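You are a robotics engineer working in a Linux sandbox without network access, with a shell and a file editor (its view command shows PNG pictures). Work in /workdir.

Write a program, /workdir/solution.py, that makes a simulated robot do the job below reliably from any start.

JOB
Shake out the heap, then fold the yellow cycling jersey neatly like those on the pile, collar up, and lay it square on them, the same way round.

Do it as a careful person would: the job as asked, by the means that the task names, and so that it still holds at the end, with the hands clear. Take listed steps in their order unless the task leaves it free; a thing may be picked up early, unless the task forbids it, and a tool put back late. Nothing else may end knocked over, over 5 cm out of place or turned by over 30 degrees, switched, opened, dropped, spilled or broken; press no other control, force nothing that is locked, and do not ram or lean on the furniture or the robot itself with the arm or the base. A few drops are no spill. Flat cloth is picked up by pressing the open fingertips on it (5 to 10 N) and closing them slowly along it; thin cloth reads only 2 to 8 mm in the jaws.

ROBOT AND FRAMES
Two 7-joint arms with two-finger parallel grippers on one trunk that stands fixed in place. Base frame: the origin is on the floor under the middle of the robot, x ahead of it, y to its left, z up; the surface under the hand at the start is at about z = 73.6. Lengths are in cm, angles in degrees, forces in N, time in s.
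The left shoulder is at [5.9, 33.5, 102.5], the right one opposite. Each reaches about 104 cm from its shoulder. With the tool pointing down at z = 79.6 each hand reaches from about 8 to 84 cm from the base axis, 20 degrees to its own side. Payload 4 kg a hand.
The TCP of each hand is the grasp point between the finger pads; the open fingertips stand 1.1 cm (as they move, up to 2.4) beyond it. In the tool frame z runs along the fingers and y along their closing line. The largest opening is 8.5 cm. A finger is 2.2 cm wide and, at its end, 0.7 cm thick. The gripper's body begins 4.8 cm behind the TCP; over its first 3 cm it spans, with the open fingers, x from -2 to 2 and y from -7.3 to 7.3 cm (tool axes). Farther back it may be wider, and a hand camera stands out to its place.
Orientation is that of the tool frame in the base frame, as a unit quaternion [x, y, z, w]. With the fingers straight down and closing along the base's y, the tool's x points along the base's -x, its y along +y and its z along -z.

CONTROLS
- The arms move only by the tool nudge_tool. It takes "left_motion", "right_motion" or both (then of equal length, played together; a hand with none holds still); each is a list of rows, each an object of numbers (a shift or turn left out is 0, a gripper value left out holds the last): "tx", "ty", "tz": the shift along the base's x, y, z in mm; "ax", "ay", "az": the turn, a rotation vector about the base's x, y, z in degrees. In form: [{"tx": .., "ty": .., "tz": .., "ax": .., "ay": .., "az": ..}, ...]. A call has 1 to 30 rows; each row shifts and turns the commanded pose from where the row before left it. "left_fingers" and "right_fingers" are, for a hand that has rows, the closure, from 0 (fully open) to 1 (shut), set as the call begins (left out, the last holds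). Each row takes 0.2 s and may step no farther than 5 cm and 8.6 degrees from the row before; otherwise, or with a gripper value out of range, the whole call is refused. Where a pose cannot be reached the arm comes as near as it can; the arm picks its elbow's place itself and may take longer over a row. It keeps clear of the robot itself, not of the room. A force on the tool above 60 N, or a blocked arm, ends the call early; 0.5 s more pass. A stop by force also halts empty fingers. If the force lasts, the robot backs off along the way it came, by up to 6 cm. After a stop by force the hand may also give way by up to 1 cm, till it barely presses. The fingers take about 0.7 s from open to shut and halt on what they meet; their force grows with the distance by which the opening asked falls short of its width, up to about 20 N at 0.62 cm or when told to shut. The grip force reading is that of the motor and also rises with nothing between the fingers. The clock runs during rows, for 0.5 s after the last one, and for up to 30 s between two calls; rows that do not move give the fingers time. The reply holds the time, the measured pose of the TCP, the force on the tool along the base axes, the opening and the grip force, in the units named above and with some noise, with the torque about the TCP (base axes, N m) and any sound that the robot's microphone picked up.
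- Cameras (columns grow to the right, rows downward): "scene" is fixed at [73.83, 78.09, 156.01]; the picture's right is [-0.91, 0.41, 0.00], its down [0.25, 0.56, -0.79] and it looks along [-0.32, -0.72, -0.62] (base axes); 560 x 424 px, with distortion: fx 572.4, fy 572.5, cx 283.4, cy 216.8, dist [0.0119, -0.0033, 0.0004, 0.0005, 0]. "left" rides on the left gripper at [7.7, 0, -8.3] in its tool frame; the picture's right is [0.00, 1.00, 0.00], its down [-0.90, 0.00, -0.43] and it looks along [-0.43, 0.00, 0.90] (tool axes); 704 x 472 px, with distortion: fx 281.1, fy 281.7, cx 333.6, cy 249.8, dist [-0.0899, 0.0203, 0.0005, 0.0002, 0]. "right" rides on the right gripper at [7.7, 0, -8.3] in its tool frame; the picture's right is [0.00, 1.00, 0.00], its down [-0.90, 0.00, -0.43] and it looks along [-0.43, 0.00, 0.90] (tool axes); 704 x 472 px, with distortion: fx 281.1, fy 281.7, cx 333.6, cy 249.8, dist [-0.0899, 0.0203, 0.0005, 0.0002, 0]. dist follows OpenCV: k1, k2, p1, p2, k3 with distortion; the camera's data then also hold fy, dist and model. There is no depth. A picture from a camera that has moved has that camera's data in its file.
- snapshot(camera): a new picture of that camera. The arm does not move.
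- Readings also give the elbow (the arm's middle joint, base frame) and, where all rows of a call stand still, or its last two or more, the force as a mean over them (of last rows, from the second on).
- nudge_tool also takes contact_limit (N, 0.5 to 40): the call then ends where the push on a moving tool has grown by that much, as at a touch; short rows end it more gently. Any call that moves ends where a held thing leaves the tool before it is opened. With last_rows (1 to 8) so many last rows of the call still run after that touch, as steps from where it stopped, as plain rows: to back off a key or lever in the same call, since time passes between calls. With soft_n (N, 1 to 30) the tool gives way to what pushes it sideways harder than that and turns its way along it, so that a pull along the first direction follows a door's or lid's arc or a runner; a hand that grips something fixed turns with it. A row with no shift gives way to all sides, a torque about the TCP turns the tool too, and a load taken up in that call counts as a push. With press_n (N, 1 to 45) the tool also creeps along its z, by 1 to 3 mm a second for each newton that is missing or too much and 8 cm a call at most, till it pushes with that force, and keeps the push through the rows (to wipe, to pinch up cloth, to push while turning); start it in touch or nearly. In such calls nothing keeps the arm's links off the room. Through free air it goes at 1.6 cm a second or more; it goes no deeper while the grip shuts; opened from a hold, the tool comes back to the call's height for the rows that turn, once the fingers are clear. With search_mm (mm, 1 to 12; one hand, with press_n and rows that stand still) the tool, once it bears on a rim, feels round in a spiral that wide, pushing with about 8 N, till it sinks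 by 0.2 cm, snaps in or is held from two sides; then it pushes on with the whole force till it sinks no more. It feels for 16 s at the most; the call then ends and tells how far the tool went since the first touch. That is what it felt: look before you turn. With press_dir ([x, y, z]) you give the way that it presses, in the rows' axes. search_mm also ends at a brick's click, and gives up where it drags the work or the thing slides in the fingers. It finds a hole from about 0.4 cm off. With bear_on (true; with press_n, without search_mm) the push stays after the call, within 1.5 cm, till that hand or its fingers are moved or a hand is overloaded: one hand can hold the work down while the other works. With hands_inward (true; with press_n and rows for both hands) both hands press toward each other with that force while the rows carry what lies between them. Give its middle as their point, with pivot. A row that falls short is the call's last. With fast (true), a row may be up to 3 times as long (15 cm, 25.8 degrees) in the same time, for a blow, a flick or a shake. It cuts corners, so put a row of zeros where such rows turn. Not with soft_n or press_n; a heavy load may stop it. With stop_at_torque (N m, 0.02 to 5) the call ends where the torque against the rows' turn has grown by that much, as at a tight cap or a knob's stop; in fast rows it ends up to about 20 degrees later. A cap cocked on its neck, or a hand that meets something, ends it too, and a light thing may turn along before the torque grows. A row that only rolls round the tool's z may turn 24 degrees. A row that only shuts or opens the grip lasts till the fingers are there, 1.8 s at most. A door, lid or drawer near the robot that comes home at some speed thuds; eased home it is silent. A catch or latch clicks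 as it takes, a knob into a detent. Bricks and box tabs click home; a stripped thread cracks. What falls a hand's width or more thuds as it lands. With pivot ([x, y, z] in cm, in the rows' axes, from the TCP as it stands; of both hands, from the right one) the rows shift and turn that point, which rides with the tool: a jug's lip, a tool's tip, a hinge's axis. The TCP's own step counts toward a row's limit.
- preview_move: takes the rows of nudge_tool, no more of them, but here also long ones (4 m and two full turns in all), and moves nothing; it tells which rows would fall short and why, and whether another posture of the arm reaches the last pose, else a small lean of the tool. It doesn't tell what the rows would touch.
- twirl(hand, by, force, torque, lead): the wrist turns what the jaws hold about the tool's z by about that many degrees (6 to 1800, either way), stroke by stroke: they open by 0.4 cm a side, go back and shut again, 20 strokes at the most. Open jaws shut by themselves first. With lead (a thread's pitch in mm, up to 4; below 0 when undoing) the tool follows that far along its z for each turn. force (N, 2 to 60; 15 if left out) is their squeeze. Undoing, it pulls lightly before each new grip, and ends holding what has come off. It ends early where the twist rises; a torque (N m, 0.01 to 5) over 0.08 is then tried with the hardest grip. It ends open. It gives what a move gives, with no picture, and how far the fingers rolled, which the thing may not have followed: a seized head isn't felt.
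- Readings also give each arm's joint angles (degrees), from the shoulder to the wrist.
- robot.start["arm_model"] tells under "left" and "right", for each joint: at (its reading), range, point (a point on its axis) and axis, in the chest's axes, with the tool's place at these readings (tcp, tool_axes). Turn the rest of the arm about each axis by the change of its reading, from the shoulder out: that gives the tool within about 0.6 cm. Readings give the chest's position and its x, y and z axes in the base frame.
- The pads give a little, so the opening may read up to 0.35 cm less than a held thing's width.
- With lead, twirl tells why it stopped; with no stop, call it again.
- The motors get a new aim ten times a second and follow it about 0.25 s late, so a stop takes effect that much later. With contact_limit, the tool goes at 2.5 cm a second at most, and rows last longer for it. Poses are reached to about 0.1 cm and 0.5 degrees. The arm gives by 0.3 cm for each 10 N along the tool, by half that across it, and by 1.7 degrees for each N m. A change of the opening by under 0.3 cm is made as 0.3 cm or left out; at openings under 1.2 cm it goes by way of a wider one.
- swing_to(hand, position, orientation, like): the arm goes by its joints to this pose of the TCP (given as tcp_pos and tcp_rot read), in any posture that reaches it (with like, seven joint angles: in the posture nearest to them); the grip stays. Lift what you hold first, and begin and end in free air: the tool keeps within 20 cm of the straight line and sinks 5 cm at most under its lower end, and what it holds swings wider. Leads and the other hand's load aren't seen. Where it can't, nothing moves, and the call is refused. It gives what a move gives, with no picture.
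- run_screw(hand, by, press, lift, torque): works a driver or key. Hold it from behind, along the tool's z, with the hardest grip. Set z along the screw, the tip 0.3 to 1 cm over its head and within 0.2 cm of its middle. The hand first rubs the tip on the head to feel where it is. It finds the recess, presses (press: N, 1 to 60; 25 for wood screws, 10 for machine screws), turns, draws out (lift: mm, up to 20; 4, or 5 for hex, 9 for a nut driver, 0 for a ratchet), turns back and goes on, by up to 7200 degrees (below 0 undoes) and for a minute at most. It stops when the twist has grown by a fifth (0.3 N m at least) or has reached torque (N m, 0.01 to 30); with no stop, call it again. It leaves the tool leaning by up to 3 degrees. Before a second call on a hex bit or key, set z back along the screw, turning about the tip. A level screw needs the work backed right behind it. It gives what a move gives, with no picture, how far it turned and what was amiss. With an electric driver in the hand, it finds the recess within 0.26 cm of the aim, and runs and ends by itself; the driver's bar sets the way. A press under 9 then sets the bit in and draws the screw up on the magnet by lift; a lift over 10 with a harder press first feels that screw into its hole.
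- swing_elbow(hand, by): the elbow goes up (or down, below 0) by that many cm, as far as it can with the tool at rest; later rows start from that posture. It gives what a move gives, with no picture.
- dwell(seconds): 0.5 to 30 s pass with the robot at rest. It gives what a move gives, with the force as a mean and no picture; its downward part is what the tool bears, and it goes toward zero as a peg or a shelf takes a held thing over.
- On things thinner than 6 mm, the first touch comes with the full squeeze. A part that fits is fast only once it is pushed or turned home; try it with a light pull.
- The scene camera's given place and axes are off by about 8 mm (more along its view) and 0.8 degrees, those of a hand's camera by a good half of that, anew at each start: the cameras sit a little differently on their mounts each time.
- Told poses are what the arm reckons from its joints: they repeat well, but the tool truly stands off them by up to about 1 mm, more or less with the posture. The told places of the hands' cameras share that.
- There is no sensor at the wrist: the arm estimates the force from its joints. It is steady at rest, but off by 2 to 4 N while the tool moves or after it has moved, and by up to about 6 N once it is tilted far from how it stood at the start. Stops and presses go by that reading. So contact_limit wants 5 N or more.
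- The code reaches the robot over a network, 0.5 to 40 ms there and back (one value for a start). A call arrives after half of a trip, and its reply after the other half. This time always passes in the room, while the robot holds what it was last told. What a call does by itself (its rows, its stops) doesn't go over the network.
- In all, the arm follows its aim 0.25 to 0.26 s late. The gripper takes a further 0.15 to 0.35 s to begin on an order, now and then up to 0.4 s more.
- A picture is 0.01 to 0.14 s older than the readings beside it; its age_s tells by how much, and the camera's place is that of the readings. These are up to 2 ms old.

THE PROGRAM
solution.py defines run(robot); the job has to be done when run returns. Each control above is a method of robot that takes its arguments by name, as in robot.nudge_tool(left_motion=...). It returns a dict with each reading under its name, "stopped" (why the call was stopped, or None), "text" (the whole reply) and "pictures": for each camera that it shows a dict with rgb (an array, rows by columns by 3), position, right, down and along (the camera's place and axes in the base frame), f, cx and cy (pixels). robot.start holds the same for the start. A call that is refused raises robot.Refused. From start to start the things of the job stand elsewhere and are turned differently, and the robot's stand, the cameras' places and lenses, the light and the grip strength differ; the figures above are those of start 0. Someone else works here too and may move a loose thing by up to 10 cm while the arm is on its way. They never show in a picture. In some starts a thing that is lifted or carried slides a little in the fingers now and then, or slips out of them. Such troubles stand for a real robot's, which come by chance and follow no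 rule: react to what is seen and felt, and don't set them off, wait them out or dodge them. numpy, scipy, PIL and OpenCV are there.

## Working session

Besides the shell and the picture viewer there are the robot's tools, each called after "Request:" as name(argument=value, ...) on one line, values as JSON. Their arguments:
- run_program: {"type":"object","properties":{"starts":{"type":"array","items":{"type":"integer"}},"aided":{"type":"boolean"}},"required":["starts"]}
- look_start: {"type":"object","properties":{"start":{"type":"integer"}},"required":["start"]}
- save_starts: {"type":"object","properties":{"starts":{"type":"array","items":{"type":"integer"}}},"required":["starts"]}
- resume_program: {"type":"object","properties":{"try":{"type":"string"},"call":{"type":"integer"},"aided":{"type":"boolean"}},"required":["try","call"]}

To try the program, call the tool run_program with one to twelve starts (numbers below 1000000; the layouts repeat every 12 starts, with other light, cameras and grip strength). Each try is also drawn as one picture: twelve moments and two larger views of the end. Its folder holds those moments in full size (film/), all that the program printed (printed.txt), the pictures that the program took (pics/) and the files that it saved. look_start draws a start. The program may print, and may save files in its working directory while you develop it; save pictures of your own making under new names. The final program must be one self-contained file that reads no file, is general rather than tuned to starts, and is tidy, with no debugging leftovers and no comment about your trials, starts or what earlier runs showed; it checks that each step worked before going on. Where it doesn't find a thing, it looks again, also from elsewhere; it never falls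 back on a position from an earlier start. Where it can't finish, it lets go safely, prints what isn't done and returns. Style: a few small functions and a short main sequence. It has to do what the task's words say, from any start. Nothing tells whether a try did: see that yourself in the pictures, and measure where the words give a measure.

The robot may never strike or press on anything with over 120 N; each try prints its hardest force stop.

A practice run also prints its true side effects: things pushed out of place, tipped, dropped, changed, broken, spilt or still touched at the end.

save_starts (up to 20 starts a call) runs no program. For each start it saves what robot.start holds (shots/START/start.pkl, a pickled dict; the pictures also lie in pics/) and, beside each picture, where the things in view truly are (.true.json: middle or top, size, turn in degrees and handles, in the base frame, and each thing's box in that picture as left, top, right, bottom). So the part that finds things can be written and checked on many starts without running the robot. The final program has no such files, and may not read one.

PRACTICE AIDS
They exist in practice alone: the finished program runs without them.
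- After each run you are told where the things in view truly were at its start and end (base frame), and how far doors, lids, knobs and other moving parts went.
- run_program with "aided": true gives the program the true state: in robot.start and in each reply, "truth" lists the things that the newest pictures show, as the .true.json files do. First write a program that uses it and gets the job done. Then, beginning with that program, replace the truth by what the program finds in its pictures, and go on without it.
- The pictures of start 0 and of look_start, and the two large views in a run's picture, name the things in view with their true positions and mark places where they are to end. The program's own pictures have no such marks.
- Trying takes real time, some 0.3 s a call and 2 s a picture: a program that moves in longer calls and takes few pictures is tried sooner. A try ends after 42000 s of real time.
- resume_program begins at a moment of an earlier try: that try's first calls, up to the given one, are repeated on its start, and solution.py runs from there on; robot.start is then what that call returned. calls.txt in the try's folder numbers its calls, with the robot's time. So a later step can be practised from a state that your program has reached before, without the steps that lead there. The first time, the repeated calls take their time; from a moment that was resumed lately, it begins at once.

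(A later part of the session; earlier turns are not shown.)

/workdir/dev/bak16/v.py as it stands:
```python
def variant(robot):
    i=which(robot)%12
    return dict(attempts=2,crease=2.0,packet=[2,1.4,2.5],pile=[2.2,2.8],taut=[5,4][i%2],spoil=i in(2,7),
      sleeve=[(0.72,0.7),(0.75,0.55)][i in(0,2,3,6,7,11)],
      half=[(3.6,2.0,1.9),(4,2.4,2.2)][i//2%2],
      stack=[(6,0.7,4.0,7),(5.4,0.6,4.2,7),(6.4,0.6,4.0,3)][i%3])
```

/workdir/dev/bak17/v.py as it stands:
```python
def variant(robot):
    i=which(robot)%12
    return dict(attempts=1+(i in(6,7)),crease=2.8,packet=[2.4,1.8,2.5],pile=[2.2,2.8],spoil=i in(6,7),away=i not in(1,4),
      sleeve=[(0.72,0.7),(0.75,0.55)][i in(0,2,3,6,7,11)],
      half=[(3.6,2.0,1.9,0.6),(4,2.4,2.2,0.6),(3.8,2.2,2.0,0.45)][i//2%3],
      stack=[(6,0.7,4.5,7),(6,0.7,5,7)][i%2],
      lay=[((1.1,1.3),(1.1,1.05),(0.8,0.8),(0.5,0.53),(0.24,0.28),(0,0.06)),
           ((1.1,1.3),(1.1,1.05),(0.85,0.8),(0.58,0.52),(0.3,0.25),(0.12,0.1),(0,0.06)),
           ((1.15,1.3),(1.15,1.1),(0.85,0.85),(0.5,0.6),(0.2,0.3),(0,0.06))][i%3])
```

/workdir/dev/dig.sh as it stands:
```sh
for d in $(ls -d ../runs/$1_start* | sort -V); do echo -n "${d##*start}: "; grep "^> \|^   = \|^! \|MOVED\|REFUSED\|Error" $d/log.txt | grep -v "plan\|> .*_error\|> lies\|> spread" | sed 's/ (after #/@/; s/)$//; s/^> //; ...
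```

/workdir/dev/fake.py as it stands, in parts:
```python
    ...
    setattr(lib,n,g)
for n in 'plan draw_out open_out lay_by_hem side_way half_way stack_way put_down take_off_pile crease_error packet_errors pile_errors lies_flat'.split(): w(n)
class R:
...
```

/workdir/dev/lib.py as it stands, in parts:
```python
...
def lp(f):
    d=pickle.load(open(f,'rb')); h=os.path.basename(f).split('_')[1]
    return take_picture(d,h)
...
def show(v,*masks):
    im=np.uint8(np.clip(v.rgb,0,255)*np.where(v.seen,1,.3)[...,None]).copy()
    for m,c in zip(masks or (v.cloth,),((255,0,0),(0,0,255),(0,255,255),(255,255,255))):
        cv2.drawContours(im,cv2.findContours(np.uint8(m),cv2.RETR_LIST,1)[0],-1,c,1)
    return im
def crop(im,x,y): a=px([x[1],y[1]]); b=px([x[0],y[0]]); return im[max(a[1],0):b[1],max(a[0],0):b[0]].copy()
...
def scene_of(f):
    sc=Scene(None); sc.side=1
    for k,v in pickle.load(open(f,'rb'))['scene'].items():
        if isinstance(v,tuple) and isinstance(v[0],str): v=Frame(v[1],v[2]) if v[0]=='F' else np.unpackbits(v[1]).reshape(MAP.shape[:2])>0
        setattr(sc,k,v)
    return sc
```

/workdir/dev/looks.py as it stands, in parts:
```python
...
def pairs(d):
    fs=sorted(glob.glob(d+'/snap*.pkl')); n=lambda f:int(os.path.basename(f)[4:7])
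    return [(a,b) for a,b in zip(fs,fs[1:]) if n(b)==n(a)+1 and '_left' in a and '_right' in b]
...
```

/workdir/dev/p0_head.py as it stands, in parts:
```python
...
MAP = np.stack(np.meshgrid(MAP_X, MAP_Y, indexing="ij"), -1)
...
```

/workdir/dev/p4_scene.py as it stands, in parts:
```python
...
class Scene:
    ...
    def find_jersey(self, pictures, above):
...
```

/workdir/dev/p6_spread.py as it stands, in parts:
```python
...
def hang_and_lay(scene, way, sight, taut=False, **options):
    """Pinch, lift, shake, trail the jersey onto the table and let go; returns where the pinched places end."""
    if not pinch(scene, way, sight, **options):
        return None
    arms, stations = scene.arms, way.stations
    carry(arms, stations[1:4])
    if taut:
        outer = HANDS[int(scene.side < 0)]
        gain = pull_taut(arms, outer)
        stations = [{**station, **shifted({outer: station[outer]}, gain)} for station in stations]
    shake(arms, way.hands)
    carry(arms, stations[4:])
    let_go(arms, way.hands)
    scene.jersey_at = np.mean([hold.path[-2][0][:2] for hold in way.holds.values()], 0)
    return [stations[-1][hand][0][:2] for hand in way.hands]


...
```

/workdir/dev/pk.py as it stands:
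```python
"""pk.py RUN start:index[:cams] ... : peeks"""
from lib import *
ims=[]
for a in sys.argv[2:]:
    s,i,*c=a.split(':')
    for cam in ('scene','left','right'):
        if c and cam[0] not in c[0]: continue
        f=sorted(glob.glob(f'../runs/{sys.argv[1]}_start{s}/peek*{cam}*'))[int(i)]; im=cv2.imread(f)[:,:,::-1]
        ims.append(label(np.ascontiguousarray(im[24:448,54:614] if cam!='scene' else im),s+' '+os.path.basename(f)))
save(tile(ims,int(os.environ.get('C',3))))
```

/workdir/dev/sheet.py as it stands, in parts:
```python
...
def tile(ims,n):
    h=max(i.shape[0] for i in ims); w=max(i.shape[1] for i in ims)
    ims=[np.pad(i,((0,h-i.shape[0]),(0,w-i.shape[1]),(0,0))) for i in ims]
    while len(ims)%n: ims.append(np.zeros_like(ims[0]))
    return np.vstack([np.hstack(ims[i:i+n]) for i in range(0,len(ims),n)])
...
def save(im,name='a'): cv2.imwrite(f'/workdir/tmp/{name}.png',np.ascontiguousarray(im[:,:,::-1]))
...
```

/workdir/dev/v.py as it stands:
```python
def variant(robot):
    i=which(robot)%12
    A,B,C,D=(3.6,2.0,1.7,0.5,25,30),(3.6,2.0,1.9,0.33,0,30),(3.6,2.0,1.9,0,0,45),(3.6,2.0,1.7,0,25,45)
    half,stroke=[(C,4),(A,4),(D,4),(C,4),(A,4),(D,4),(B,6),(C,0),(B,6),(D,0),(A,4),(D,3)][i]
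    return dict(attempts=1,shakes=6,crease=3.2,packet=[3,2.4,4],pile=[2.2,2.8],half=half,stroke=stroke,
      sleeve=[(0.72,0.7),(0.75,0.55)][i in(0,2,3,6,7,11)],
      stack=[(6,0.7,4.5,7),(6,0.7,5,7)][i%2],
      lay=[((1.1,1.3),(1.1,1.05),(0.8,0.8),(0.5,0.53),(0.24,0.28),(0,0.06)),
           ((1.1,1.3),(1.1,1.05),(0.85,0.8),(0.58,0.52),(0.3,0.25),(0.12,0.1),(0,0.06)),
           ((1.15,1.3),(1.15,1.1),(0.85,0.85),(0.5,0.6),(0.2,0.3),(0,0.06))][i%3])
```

Request:
run_program(starts=[12,13,14,15,16,17,18,19,20,21,22,23], aided=true)

```text
start 12: the program ran to its end; ended at 401 s after 179 calls; force stops 0; side effects: none; picture: runs/018_start12/film.png
truly, at the start (base frame, cm): yellow cycling jersey middle [53.4, 10.8, 77.1], its own corners (two of the hem, then the upper outer ends) [[54.0, 4.3, 73.7], [50.9, 10.6, 73.7], [57.4, 20.7, 73.7], [57.8, 12.1, 73.7]], the middle of its top edge [55.9, 11.7, 81.2], 17% lying open; folded yellow jersey middle [50.5, -21.5, 76.7], turned -86.0 degrees; folded yellow jersey middle [51.4, -20.9, 74.6], turned -89.0 degrees
truly, at the end (base frame, cm): yellow cycling jersey middle [53.1, 16.2, 75.0], its own corners (two of the hem, then the upper outer ends) [[69.7, 20.5, 75.3], [68.9, 14.2, 74.8], [49.4, 14.0, 74.1], [45.5, 24.0, 74.5]], the middle of its top edge [58.6, 14.7, 74.1], 31% lying open
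Setback: the folded jersey is not neat
Not done: the jersey does not lie neatly folded on the pile; every attempt had a setback

start 13: the program ran to its end; ended at 430 s after 209 calls; force stops 0; side effects: none; picture: runs/018_start13/film.png
truly, at the start (base frame, cm): yellow cycling jersey middle [60.5, 2.0, 77.5], its own corners (two of the hem, then the upper outer ends) [[65.4, -2.2, 74.2], [58.9, 0.1, 74.2], [56.5, 11.9, 74.2], [62.8, 5.9, 74.1]], the middle of its top edge [61.7, 4.4, 81.6], 17% lying open; folded yellow jersey middle [49.8, -29.1, 77.1], turned -90.0 degrees; folded yellow jersey middle [50.7, -29.0, 75.0], turned -92.0 degrees
truly, at the end (base frame, cm): yellow cycling jersey middle [47.6, -29.7, 79.5], its own corners (two of the hem, then the upper outer ends) [[61.4, -24.1, 79.5], [60.6, -33.7, 79.6], [45.5, -33.7, 80.3], [44.1, -21.8, 79.0]], the middle of its top edge [56.5, -30.1, 78.8], 29% lying open
The jersey is folded and lies on the pile.

start 14: the program ran to its end; ended at 444 s after 218 calls; force stops 0; side effects: none; picture: runs/018_start14/film.png
truly, at the start (base frame, cm): yellow cycling jersey middle [65.1, -15.5, 77.4], its own corners (two of the hem, then the upper outer ends) [[67.7, -21.4, 74.1], [62.8, -16.5, 74.1], [65.7, -4.9, 74.1], [68.8, -12.9, 74.0]], the middle of its top edge [67.2, -13.8, 81.6], 17% lying open; folded yellow jersey middle [62.6, -40.8, 77.1], turned -95.0 degrees
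truly, at the end (base frame, cm): yellow cycling jersey middle [53.3, -38.5, 77.1], its own corners (two of the hem, then the upper outer ends) [[76.6, -36.4, 78.1], [74.1, -46.6, 79.4], [43.8, -41.0, 77.9], [47.4, -27.0, 78.4]], the middle of its top edge [41.2, -36.7, 74.7], 44% lying open
Setback: the jersey does not lie square on the pile
Not done: the jersey does not lie neatly folded on the pile; every attempt had a setback

start 15: the program ran to its end; ended at 410 s after 155 calls; force stops 0; side effects: none; picture: runs/018_start15/film.png
truly, at the start (base frame, cm): yellow cycling jersey middle [62.7, 18.5, 77.7], its own corners (two of the hem, then the upper outer ends) [[66.5, 13.2, 74.4], [60.7, 17.1, 74.4], [61.2, 29.0, 74.4], [65.9, 21.8, 74.3]], the middle of its top edge [64.4, 20.6, 81.8], 17% lying open; folded yellow jersey middle [48.0, -8.3, 77.3], turned -94.0 degrees; folded yellow jersey middle [48.9, -8.3, 75.2], turned -96.0 degrees
truly, at the end (base frame, cm): yellow cycling jersey middle [52.1, 37.2, 75.6], its own corners (two of the hem, then the upper outer ends) [[49.4, 39.4, 74.4], [63.7, 51.6, 74.4], [45.7, 59.7, 75.3], [52.3, 16.1, 76.4]], the middle of its top edge [45.8, 39.9, 74.4], 45% lying open
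Setback: the jersey would not lie flat
Not done: the jersey does not lie neatly folded on the pile; every attempt had a setback

start 16: the program ran to its end; ended at 461 s after 214 calls; force stops 0; side effects: none; picture: runs/018_start16/film.png
truly, at the start (base frame, cm): yellow cycling jersey middle [58.0, 5.3, 76.9], its own corners (two of the hem, then the upper outer ends) [[62.9, 1.0, 73.5], [56.4, 3.4, 73.5], [54.3, 15.2, 73.5], [60.4, 9.2, 73.4]], the middle of its top edge [59.3, 7.7, 81.0], 17% lying open; folded yellow jersey middle [54.5, -20.7, 76.5], turned -89.0 degrees; folded yellow jersey middle [55.4, -20.8, 74.4], turned -91.0 degrees
truly, at the end (base frame, cm): yellow cycling jersey middle [52.9, -21.0, 78.9], its own corners (two of the hem, then the upper outer ends) [[66.7, -15.7, 78.6], [64.0, -21.9, 78.9], [50.7, -26.4, 78.4], [46.7, -10.6, 78.5]], the middle of its top edge [63.1, -19.8, 78.6], 28% lying open
The jersey is folded and lies on the pile.

start 17: the program ran to its end; ended at 367 s after 151 calls; force stops 0; side effects: none; picture: runs/018_start17/film.png
truly, at the start (base frame, cm): yellow cycling jersey middle [53.8, 15.2, 78.2], its own corners (two of the hem, then the upper outer ends) [[58.3, 10.5, 74.8], [52.0, 13.5, 74.8], [50.9, 25.4, 74.8], [56.5, 18.8, 74.8]], the middle of its top edge [55.3, 17.5, 82.3], 17% lying open; folded yellow jersey middle [48.3, -15.5, 77.8], turned -98.0 degrees; folded yellow jersey middle [49.3, -15.9, 75.7], turned -100.0 degrees
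truly, at the end (base frame, cm): yellow cycling jersey middle [56.4, 22.5, 75.5], its own corners (two of the hem, then the upper outer ends) [[82.2, 31.9, 76.2], [79.7, 15.1, 76.7], [47.0, 9.1, 77.5], [50.6, 28.2, 78.4]], the middle of its top edge [35.2, 23.1, 74.9], 62% lying open
Setback: a side is not folded straight
Not done: the jersey does not lie neatly folded on the pile; every attempt had a setback

start 18: the program ran to its end; ended at 453 s after 218 calls; force stops 0; side effects: none; picture: runs/018_start18/film.png
truly, at the start (base frame, cm): yellow cycling jersey middle [55.8, 7.5, 77.2], its own corners (two of the hem, then the upper outer ends) [[56.9, 1.1, 73.8], [53.4, 7.1, 73.8], [59.1, 17.7, 73.8], [60.1, 9.1, 73.8]], the middle of its top edge [58.3, 8.6, 81.3], 17% lying open; folded yellow jersey middle [54.1, -21.9, 76.8], turned -107.0 degrees; folded yellow jersey middle [55.0, -22.4, 74.7], turned -109.0 degrees
truly, at the end (base frame, cm): yellow cycling jersey middle [52.6, -23.1, 79.1], its own corners (two of the hem, then the upper outer ends) [[67.7, -19.9, 79.5], [62.6, -30.4, 79.3], [50.0, -25.0, 78.6], [50.7, -14.0, 78.7]], the middle of its top edge [62.4, -23.8, 78.5], 29% lying open
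Setback: the jersey does not lie square on the pile
Not done: the jersey does not lie neatly folded on the pile; every attempt had a setback

start 19: the program ran to its end; ended at 344 s after 156 calls; force stops 0; side effects: none; picture: runs/018_start19/film.png
truly, at the start (base frame, cm): yellow cycling jersey middle [55.6, -24.4, 78.4], its own corners (two of the hem, then the upper outer ends) [[59.9, -29.3, 75.0], [53.8, -26.1, 75.0], [53.2, -14.1, 75.0], [58.5, -20.9, 75.0]], the middle of its top edge [57.2, -22.2, 82.5], 17% lying open; folded yellow jersey middle [44.7, -49.1, 78.0], turned -99.0 degrees; folded yellow jersey middle [45.7, -49.3, 75.9], turned -102.0 degrees
truly, at the end (base frame, cm): yellow cycling jersey middle [47.2, -1.3, 75.5], its own corners (two of the hem, then the upper outer ends) [[71.8, 11.5, 76.9], [72.9, -11.2, 75.1], [40.6, -16.7, 75.0], [38.4, 6.1, 78.0]], the middle of its top edge [25.5, -1.6, 75.1], 76% lying open
Setback: a side is not folded straight
Not done: the jersey does not lie neatly folded on the pile; every attempt had a setback

start 20: the program ran to its end; ended at 410 s after 194 calls; force stops 0; side effects: none; picture: runs/018_start20/film.png
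truly, at the start (base frame, cm): yellow cycling jersey middle [55.3, 1.6, 76.5], its own corners (two of the hem, then the upper outer ends) [[59.4, -3.4, 73.2], [53.4, 0.1, 73.2], [53.1, 12.0, 73.2], [58.2, 5.1, 73.1]], the middle of its top edge [56.8, 3.8, 80.6], 17% lying open; folded yellow jersey middle [43.0, -25.5, 76.1], turned -94.0 degrees; folded yellow jersey middle [44.0, -25.0, 74.0], turned -97.0 degrees
truly, at the end (base frame, cm): yellow cycling jersey middle [40.2, -27.2, 78.8], its own corners (two of the hem, then the upper outer ends) [[56.1, -21.3, 79.0], [54.4, -32.0, 78.5], [39.6, -33.2, 78.1], [33.3, -21.6, 78.1]], the middle of its top edge [45.3, -28.9, 80.2], 29% lying open
Setback: the jersey does not lie square on the pile
Not done: the jersey does not lie neatly folded on the pile; every attempt had a setback

start 21: the program ran to its end; ended at 431 s after 210 calls; force stops 0; side effects: none; picture: runs/018_start21/film.png
truly, at the start (base frame, cm): yellow cycling jersey middle [54.8, -1.1, 78.4], its own corners (two of the hem, then the upper outer ends) [[57.1, -7.2, 75.1], [52.5, -2.0, 75.1], [56.0, 9.4, 75.1], [58.7, 1.3, 75.0]], the middle of its top edge [57.0, 0.4, 82.5], 17% lying open; folded yellow jersey middle [46.4, -30.0, 78.0], turned -101.0 degrees; folded yellow jersey middle [47.4, -30.4, 76.0], turned -103.0 degrees
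truly, at the end (base frame, cm): yellow cycling jersey middle [42.3, -27.9, 80.8], its own corners (two of the hem, then the upper outer ends) [[59.5, -27.3, 80.1], [56.0, -39.0, 80.5], [37.3, -32.9, 81.8], [38.3, -18.3, 79.8]], the middle of its top edge [49.4, -27.2, 79.9], 33% lying open
Setback: the jersey does not lie square on the pile
Not done: the jersey does not lie neatly folded on the pile; every attempt had a setback

start 22: the program ran to its end; ended at 475 s after 228 calls; force stops 0; side effects: none; picture: runs/018_start22/film.png
truly, at the start (base frame, cm): yellow cycling jersey middle [53.2, -7.3, 76.9], its own corners (two of the hem, then the upper outer ends) [[56.6, -12.8, 73.5], [51.1, -8.5, 73.5], [52.6, 3.3, 73.5], [56.7, -4.3, 73.5]], the middle of its top edge [55.1, -5.4, 81.0], 17% lying open; folded yellow jersey middle [42.4, -32.1, 76.5], turned -99.0 degrees; folded yellow jersey middle [43.3, -32.5, 74.4], turned -102.0 degrees
truly, at the end (base frame, cm): yellow cycling jersey middle [41.0, -32.6, 78.8], its own corners (two of the hem, then the upper outer ends) [[55.5, -28.5, 78.6], [52.5, -37.3, 78.7], [39.8, -39.0, 78.4], [38.9, -24.9, 78.4]], the middle of its top edge [50.9, -32.0, 78.1], 29% lying open
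The jersey is folded and lies on the pile.

start 23: the program ran to its end; ended at 475 s after 232 calls; force stops 0; side effects: none; picture: runs/018_start23/film.png
truly, at the start (base frame, cm): yellow cycling jersey middle [54.0, -13.8, 78.5], its own corners (two of the hem, then the upper outer ends) [[56.6, -19.7, 75.1], [51.8, -14.7, 75.1], [54.8, -3.2, 75.1], [57.8, -11.2, 75.1]], the middle of its top edge [56.2, -12.1, 82.6], 17% lying open; folded yellow jersey middle [46.3, -38.0, 78.1], turned -94.0 degrees; folded yellow jersey middle [47.2, -37.7, 76.0], turned -97.0 degrees
truly, at the end (base frame, cm): yellow cycling jersey middle [36.3, -36.5, 78.1], its own corners (two of the hem, then the upper outer ends) [[60.1, -31.4, 81.3], [56.3, -46.0, 80.7], [27.0, -35.5, 77.2], [27.8, -29.6, 78.8]], the middle of its top edge [29.6, -33.8, 75.2], 46% lying open
Setback: the jersey does not lie square on the pile
Not done: the jersey does not lie neatly folded on the pile; every attempt had a setback
```

```bash
cd /workdir/dev; mkdir -p bak18; cp p?_*.py v.py bak18; bash dig.sh 018 | sed 's/pull_taut@[0-9]* //g; s/left_behind@[0-9]* //g; s/draw_out/D/g; s/open_out/O/g; s/lay_by_hem/H/g; s/side_way/S/g' | cut -c1-400; python3 t19.py 018 2>/dev/null
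```

```text
12: D@33 O@49 O@68 H@87 =1.0 S@110 =1.2 S@129 =0.8 fold_in_half@148 =[3.2 0.6 4.6] !'the folded jersey is not neat' put_down@174   #179 [2736s
13: D@33 O@49 O@68 H@87 =1.0 S@109 =0.4 S@129 =0.5 fold_in_half@149 =[0.6 1.  1.6] stack@174 stack_way@177 =0.0 =0.0 =[1.8 2.3]   #209 [3136s
14: D@33 O@49 O@69 H@91 =1.0 S@114 =0.3 S@135 =0.5 fold_in_half@155 =[1.9 0.9 3.9] stack@179 stack_way@182 =0.0 =0.0 =[inf inf] !'the jersey does not lie square on the  put_down@212   #218 [3179s
15: D@33 O@49 O@68 H@89 =0.0 O@114 D@134 !'the jersey would not lie flat' put_down@150   #155 [2947s
16: D@33 O@49 O@69 H@89 =1.0 S@112 =1.2 S@132 =1.5 fold_in_half@153 =[0.1 0.7 0.7] stack@177 stack_way@180 =0.0 =0.0 =[1.8 0.8]   #214 [3219s
17: D@33 O@49 O@68 H@87 =1.0 S@109 =2.8 S@127 =5.7 put_down@146   #151 [2359s
18: D@33 O@49 O@68 H@88 =1.0 S@111 =0.3 S@131 =0.9 fold_in_half@151 =[0.5 0.6 1.1] stack@177 stack_way@180 =0.0 =2.2 =[2.6 2.8] !'the jersey does not lie square on the  put_down@212   #218 [3268s
19: D@35 O@51 O@70 H@89 =1.0 S@111 =0.7 S@130 =12.9 put_down@151   #156 [2225s
20: D@33 O@49 H@68 =1.0 S@90 =0.3 S@110 =0.3 fold_in_half@129 =[0.8 0.9 1.3] stack@154 stack_way@157 =0.0 =0.0 =[3.3 4.8] !'the jersey does not lie square on the  put_down@188   #194 [2891s
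21: D@33 O@49 O@68 H@87 =1.0 S@109 =0.4 S@128 =2.9 fold_in_half@147 =[2.9 0.8 3.1] stack@170 stack_way@173 =0.0 =0.0 =[inf inf] !'the jersey does not lie square on the  put_down@204   #210 [2993s
22: D@33 O@49 O@69 H@88 =1.0 S@110 =0.5 S@130 =0.9 fold_in_half@149 =[1.1 0.6 1.2] stack@191 stack_way@194 =0.0 =0.0 =[1.8 2.1]   #228 [3268s
23: D@33 O@49 O@68 H@87 =1.0 S@109 =0.8 S@129 =2.1 fold_in_half@148 =[1.9 0.8 3.3] stack@194 stack_way@197 =0.0 =0.0 =[inf inf] !'the jersey does not lie square on the  put_down@226   #232 [3174s
018_start12 (3.6, 2.0, 1.9, 0, 0, 45) [(61, 1.7), (60, 1.9), (65, 2.6), (64, 2.2)] [26.6 20. ] 4.8 neck [ 1.9 -1.5] slv [-1.8  8.4]
018_start13 (3.6, 2.0, 1.7, 0.5, 25, 30) [(71, 2.0), (72, 1.9), (75, 1.9), (76, 2.0)] [23.1 20.5] 3.6 neck [ 6.5 -0.2] slv [-4.5  7.4]
018_start14 (3.6, 2.0, 1.7, 0, 25, 45) [(70, 1.8), (69, 1.8), (74, 1.8), (73, 2.2)] [26.1 22. ] 4.4 neck [5.7 0. ] slv [-4.6 11.4]
018_start16 (3.6, 2.0, 1.7, 0.5, 25, 30) [(75, 2.0), (77, 1.5), (79, 2.0), (80, 2.0)] [24.1 21.6] 4.1 neck [9.  1.1] slv [-5.9 10.2]
018_start18 (3.6, 2.0, 1.9, 0.33, 0, 30) [(79, 2.1), (77, 1.4), (85, 2.3), (83, 1.7)] [24.4 21.4] 3.5 neck [7.8 0.9] slv [-3.1  8.5]
018_start20 (3.6, 2.0, 1.9, 0.33, 0, 30) [(73, 2.0), (72, 1.9), (79, 2.0), (78, 1.9)] [24.1 20.7] 4.6 neck [6.1 1.8] slv [-5.4  5.9]
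018_start21 (3.6, 2.0, 1.7, 0, 25, 45) [(58, 1.8), (54, 1.6), (59, 14.5), (56, 14.2)] [25.5 24.2] 4.3 neck [5.7 1.5] slv [-7. 10.]
018_start22 (3.6, 2.0, 1.7, 0.5, 25, 30) [(70, 2.0), (70, 1.8), (74, 1.9), (74, 1.8)] [24.8 21. ] 3.7 neck [8.4 0.9] slv [-6.3  6.9]
018_start23 (3.6, 2.0, 1.7, 0, 25, 45) [(51, 1.5), (49, 1.4), (54, 2.5), (52, 2.6)] [25.8 23.3] 4.5 neck [5.4 0.9] slv [-3.4  6. ]
```

View /workdir/tmp/a.png

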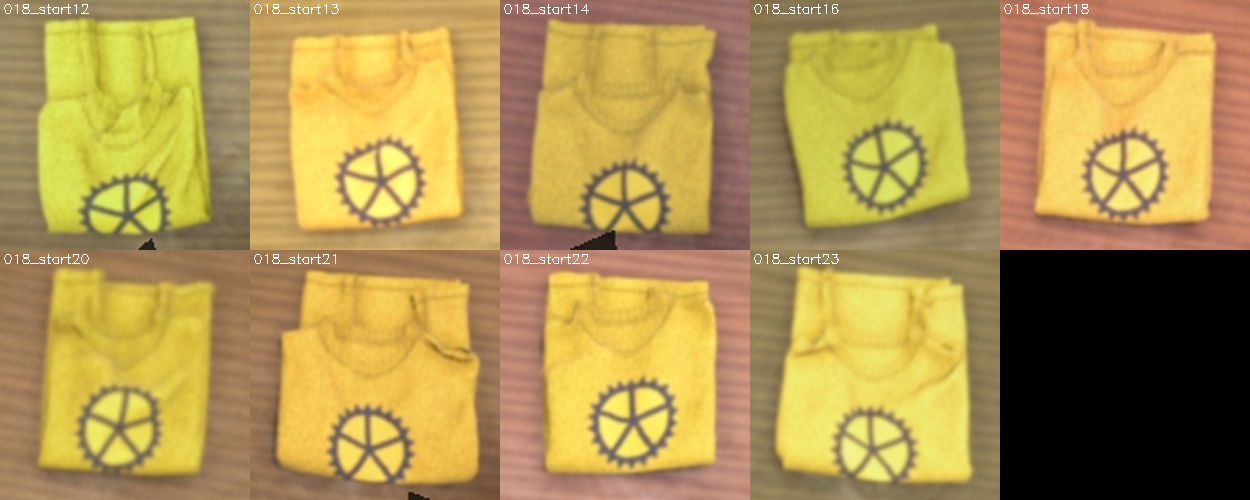

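```bash
cd /workdir/dev; (python3 t7.py 018 0 & python3 t7.py 018 1; wait) 2>/dev/null | sort | sed 's/  */ /g'; C=6 K=0.85 python3 lks.py 018 17:85:200 19:85:200 21:85:148 23:85:149 15:60:200 2>/dev/null
```

```text
12 -1 (0.75, 0.55) err [2.4 1.9 1.3 1.1 1.3] shift [2.4 0.5] | l [ -2.3 -18. ] z0=[24 1] z1=[ 21 -41] yaw=0 | r [-35.8 -21.4] z0=[0 0] z1=[ 6 -12] yaw=0
12 1 (0.75, 0.55) err [1.4 1.3 0.9 0.3 0.1] shift [1.5 1. ] | l [-2.1 16.7] z0=[10 0] z1=[22 33] yaw=0 | r [-35.8 19.3] z0=[38 14] z1=[30 39] yaw=20
13 -1 (0.72, 0.7) err [1.3 1.2 0.9 0.7 0.7] shift [2.2 0.7] | l [ -1.8 -17.3] z0=[28 3] z1=[ 30 -39] yaw=0 | r [-34.3 -21.5] z0=[0 0] z1=[ 11 -28] yaw=0
13 1 (0.72, 0.7) err [2.1 2. 1.2 1. 0.9] shift [2.2 0.5] | l [-2.3 16.4] z0=[15 1] z1=[21 37] yaw=0 | r [-34.5 19.3] z0=[15 1] z1=[11 42] yaw=0
14 -1 (0.75, 0.55) err [2.2 1.5 0.9 0.9 0.6] shift [2.1 0.5] | r [-10.2 -18.2] z0=[19 -1] z1=[ 37 -21] yaw=-0 | l [-35.9 -22.1] z0=[24 -1] z1=[ 20 -45] yaw=-0
14 1 (0.75, 0.55) err [2.6 2.3 1.9 1.4 1.1] shift [1.8 0.8] | l [-9.9 17.2] z0=[24 -2] z1=[37 21] yaw=0 | r [-36.2 19.2] z0=[28 -2] z1=[25 40] yaw=0
16 -1 (0.72, 0.7) err [1.4 1.7 1.8 1.6 1.6] shift [2.1 0.2] | l [ -3.2 -19. ] z0=[28 5] z1=[ 31 -36] yaw=0 | r [-34.8 -21.3] z0=[5 1] z1=[ 23 -17] yaw=0
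16 1 (0.72, 0.7) err [2.1 1.9 1.6 0.8 0.4] shift [1.7 1. ] | l [-1.5 16.7] z0=[19 2] z1=[21 37] yaw=0 | r [-34.8 19.4] z0=[35 11] z1=[24 44] yaw=10
17 -1 (0.72, 0.7) err [2.1 2.1 1.6 1.8 2. ] shift [2.2 0.5] | l [ -3.5 -14.4] z0=[19 2] z1=[ 21 -41] yaw=0 | r [-34.1 -16.7] z0=[5 1] z1=[ 23 -23] yaw=0
17 1 (0.72, 0.7) err [ 2.3 1.8 0.2 -0.5 -1.6] shift [0. 0.] | l [-1.9 15.5] z0=[10 0] z1=[16 37] yaw=0 | r [-34.1 20. ] z0=[37 23] z1=[29 43] yaw=30
18 -1 (0.75, 0.55) err [1.5 1.5 1.1 0.9 1.1] shift [1.8 0.2] | l [ -3.5 -17.6] z0=[24 -1] z1=[ 20 -45] yaw=0 | r [-36.1 -21.1] z0=[5 0] z1=[ 6 -6] yaw=0
18 1 (0.75, 0.55) err [2.1 1.7 1.3 0.6 0.4] shift [0.2 0.4] | l [-2.4 16.1] z0=[19 -2] z1=[31 36] yaw=0 | r [-36.2 18.8] z0=[37 17] z1=[30 39] yaw=30
19 -1 (0.75, 0.55) err [ 8. 8.7 9. 12.9 9.8] shift [1.1 0.6] | r [ -2.8 -16.7] z0=[19 3] z1=[ 31 -31] yaw=0 | l [-36.4 -21.8] z0=[0 0] z1=[ 0 -38] yaw=0
19 1 (0.75, 0.55) err [3.3 2.5 2.1 1.4 1.3] shift [1.3 0.5] | l [-2.1 15.6] z0=[0 0] z1=[11 28] yaw=0 | r [-36.2 19.3] z0=[0 0] z1=[-5 42] yaw=0
20 -1 (0.72, 0.7) err [1.5 1.4 1. 0.9 0.7] shift [1.7 0.8] | r [ -2.5 -17.1] z0=[15 -1] z1=[ 37 -16] yaw=0 | l [-33.7 -19.8] z0=[5 0] z1=[ 0 -42] yaw=0
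20 1 (0.72, 0.7) err [1.4 1.1 0.8 0.4 0.2] shift [1.4 0.1] | l [-1.3 16.6] z0=[24 -2] z1=[31 36] yaw=0 | r [-33.8 19.8] z0=[23 6] z1=[25 40] yaw=20
21 -1 (0.72, 0.7) err [1.9 1.9 2.2 2.4 3.1] shift [2. 0.3] | r [ -2.1 -16.7] z0=[15 -1] z1=[ 33 -16] yaw=-0 | l [-34.2 -19.6] z0=[5 0] z1=[ 0 -42] yaw=-0
21 1 (0.72, 0.7) err [1.8 1.5 1.2 1.3 1.4] shift [1.4 1. ] | l [-2.1 15.5] z0=[24 -2] z1=[26 36] yaw=0 | r [-34.6 19.4] z0=[19 2] z1=[21 41] yaw=10
22 -1 (0.72, 0.7) err [1.7 1.6 1.3 1.3 1.4] shift [2.1 0.5] | l [ -3. -17.9] z0=[28 0] z1=[ 25 -40] yaw=0 | r [-34.7 -21.5] z0=[0 0] z1=[ 11 -33] yaw=0
22 1 (0.72, 0.7) err [1.7 1.6 1.2 1.1 1.3] shift [1.3 1.2] | l [-1.4 16.4] z0=[19 0] z1=[27 32] yaw=0 | r [-35. 20.7] z0=[5 0] z1=[ 5 42] yaw=0
23 -1 (0.75, 0.55) err [2.2 2.7 2.5 2.1 1.3] shift [ 1.4 -0. ] | r [ -2.6 -17.9] z0=[10 0] z1=[ 27 -27] yaw=0 | l [-36.3 -21.9] z0=[0 0] z1=[ 0 -42] yaw=0
23 1 (0.75, 0.55) err [2.3 2. 1.6 1.2 1.3] shift [1.4 1.2] | l [-2.2 16. ] z0=[15 -1] z1=[27 32] yaw=0 | r [-36.3 20.4] z0=[0 0] z1=[ 0 42] yaw=0
```

View /workdir/tmp/a.png

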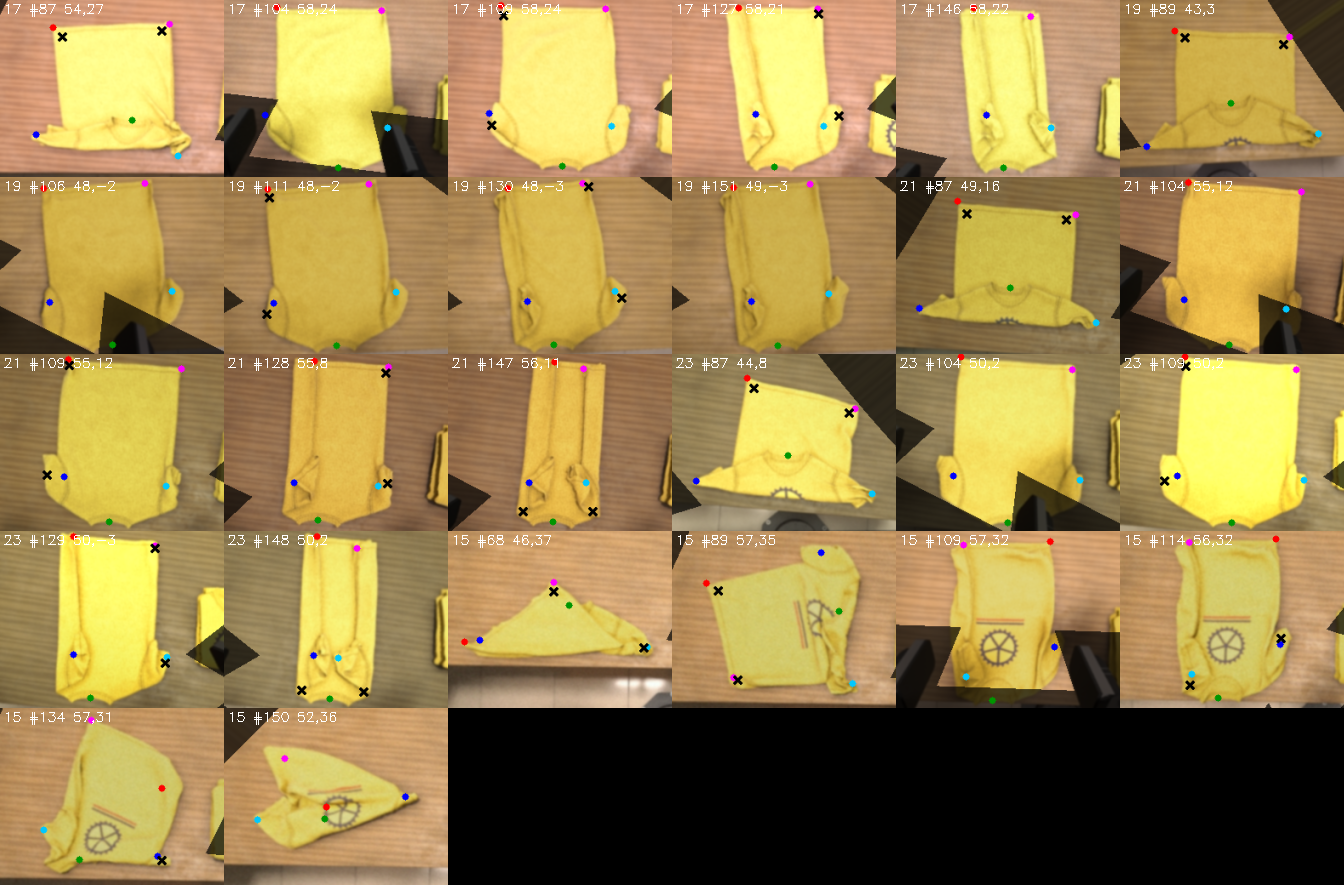

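```bash
cd /workdir/dev; sed -i 's/hold.path\[-2\]\[0\]/hold.path[-4][0]/' p6_spread.py; awk '/#136 /,/#148 /' ../runs/018_start19/log.txt | cut -c1-210; python3 pk.py 018 19:1:lr 21:1:lr;  C=2 python3 pk.py 018 19:1:lr 21:1:lr; cp ../tmp/a.png ../tmp/b.png; cat > mk.py <<'E'
"""mk.py RUN start:call,call : both views with their masks"""
from lib import *
from looks import pairs
ims=[]
for a in sys.argv[2:]:
    s,c=a.split(':')
    for p in pairs(f'../runs/{sys.argv[1]}_start{s}'):
        if str(int(os.path.basename(p[1])[4:7])) in c.split(','):
            sc=scene_of(p[1]); si=sc.find_jersey([lp(f) for f in p],.7); x,y=MAP[si.mask].mean(0)
            for v in si.views: ims.append(crop(show(v),(x-28,x+28),(y-27,y+27)))
save(tile(ims,6))
E
python3 mk.py 018 17:109,127,146
```

```text
  #136 [2071s t=310.6] nudge_tool {'right_motion': 4, 'left_motion': 4, 'press_n': 8.0}  
      left: [39.02, -20.97, 77.48] w=4.12 F=[2.2, 2.4, 6.4] q=[59, 59, 2, 61, -2, 60, -65] 
      right: [71.83, -11.07, 77.5] w=4.05 F=[-2.9, 0.9, 7.1] q=[22, 55, 4, 74, 1, 31, -13]
  #137 [2103s t=312.1] nudge_tool {'right_motion': 1, 'left_motion': 1, 'press_n': 8.0, 'right_fingers': 1.0, 'left_fingers': 1.0}  
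      left: [39.04, -20.99, 77.65] w=0.44 F=[1.5, 3.3, 8.3] q=[59, 59, 2, 61, -2, 60, -65] 
      right: [71.97, -10.97, 77.69] w=0.25 F=[-2.3, 2.5, 8.8] q=[22, 55, 4, 74, 1, 31, -13]
  #138 [2143s t=314.1] nudge_tool {'left_motion': 12, 'right_motion': 12}  
      left: [37.81, -13.81, 82.94] w=0.44 F=[2.5, 0.9, -0.6] q=[52, 38, 1, 101, -20, 23, -42] 
      right: [70.98, -7.83, 80.89] w=0.25 F=[-0.8, -0.2, -0.1] q=[41, 59, 20, 65, 12, 47, -32]
  #139 [2179s t=316.1] dwell {'seconds': 1.5} 
  #142 peek ([[71.8, 11.5, 76.9], [71.9, -9.9, 77.8], [40.3, -15.0, 79.9], [38.4, 6.1, 78.0]], [25.5, -1.6, 75.1], 0.68, 82.8)
  #143 [2199s t=317.4] nudge_tool {'left_motion': 1, 'right_motion': 1, 'left_fingers': 0.7058823529411764, 'right_fingers': 0.7058823529411764}  
      left: [37.79, -13.83, 82.9] w=2.56 F=[1.5, 0.2, -0.9] q=[52, 38, 1, 102, -21, 22, -42] 
      right: [70.94, -7.79, 80.87] w=2.53 F=[-0.7, 0.1, 0.2] q=[41, 59, 20, 65, 12, 46, -32]
  #144 [2208s t=318.8] nudge_tool {'left_motion': 3, 'right_motion': 3}  
      left: [37.64, -13.38, 84.26] w=2.56 F=[3.1, 0.6, -0.9] q=[52, 36, 1, 102, -20, 24, -42] 
      right: [69.33, -6.77, 84.21] w=2.53 F=[0.3, 0.1, 0.2] q=[43, 55, 20, 66, 12, 49, -32]
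  #145 [2209s t=320.8] dwell {'seconds': 1.5} 
  #146 [2210s t=323.3] nudge_tool {'left_motion': 1, 'right_motion': 1, 'left_fingers': 0.0, 'right_fingers': 0.0}  
      left: [37.63, -13.38, 84.25] w=8.51 F=[3.1, 0.7, -0.9] q=[52, 36, 1, 102, -20, 24, -42] 
      right: [69.33, -6.77, 84.37] w=8.51 F=[-0.3, -0.2, 0.1] q=[43, 55, 20, 66, 12, 50, -32]
  #147 [2211s t=324.2] nudge_tool {'left_motion': 2, 'right_motion': 2}  
      left: [37.6, -7.34, 84.37] w=8.51 F=[1.9, 0.7, -2.2] q=[44, 32, -4, 111, -22, 20, -35] 
      right: [69.28, -12.79, 84.33] w=8.51 F=[-0.6, -0.4, -0.6] q=[39, 51, 20, 75, 13, 42, -29]
  #148 [2213s t=327.7] swing_to {'hand': 'left'}  
```

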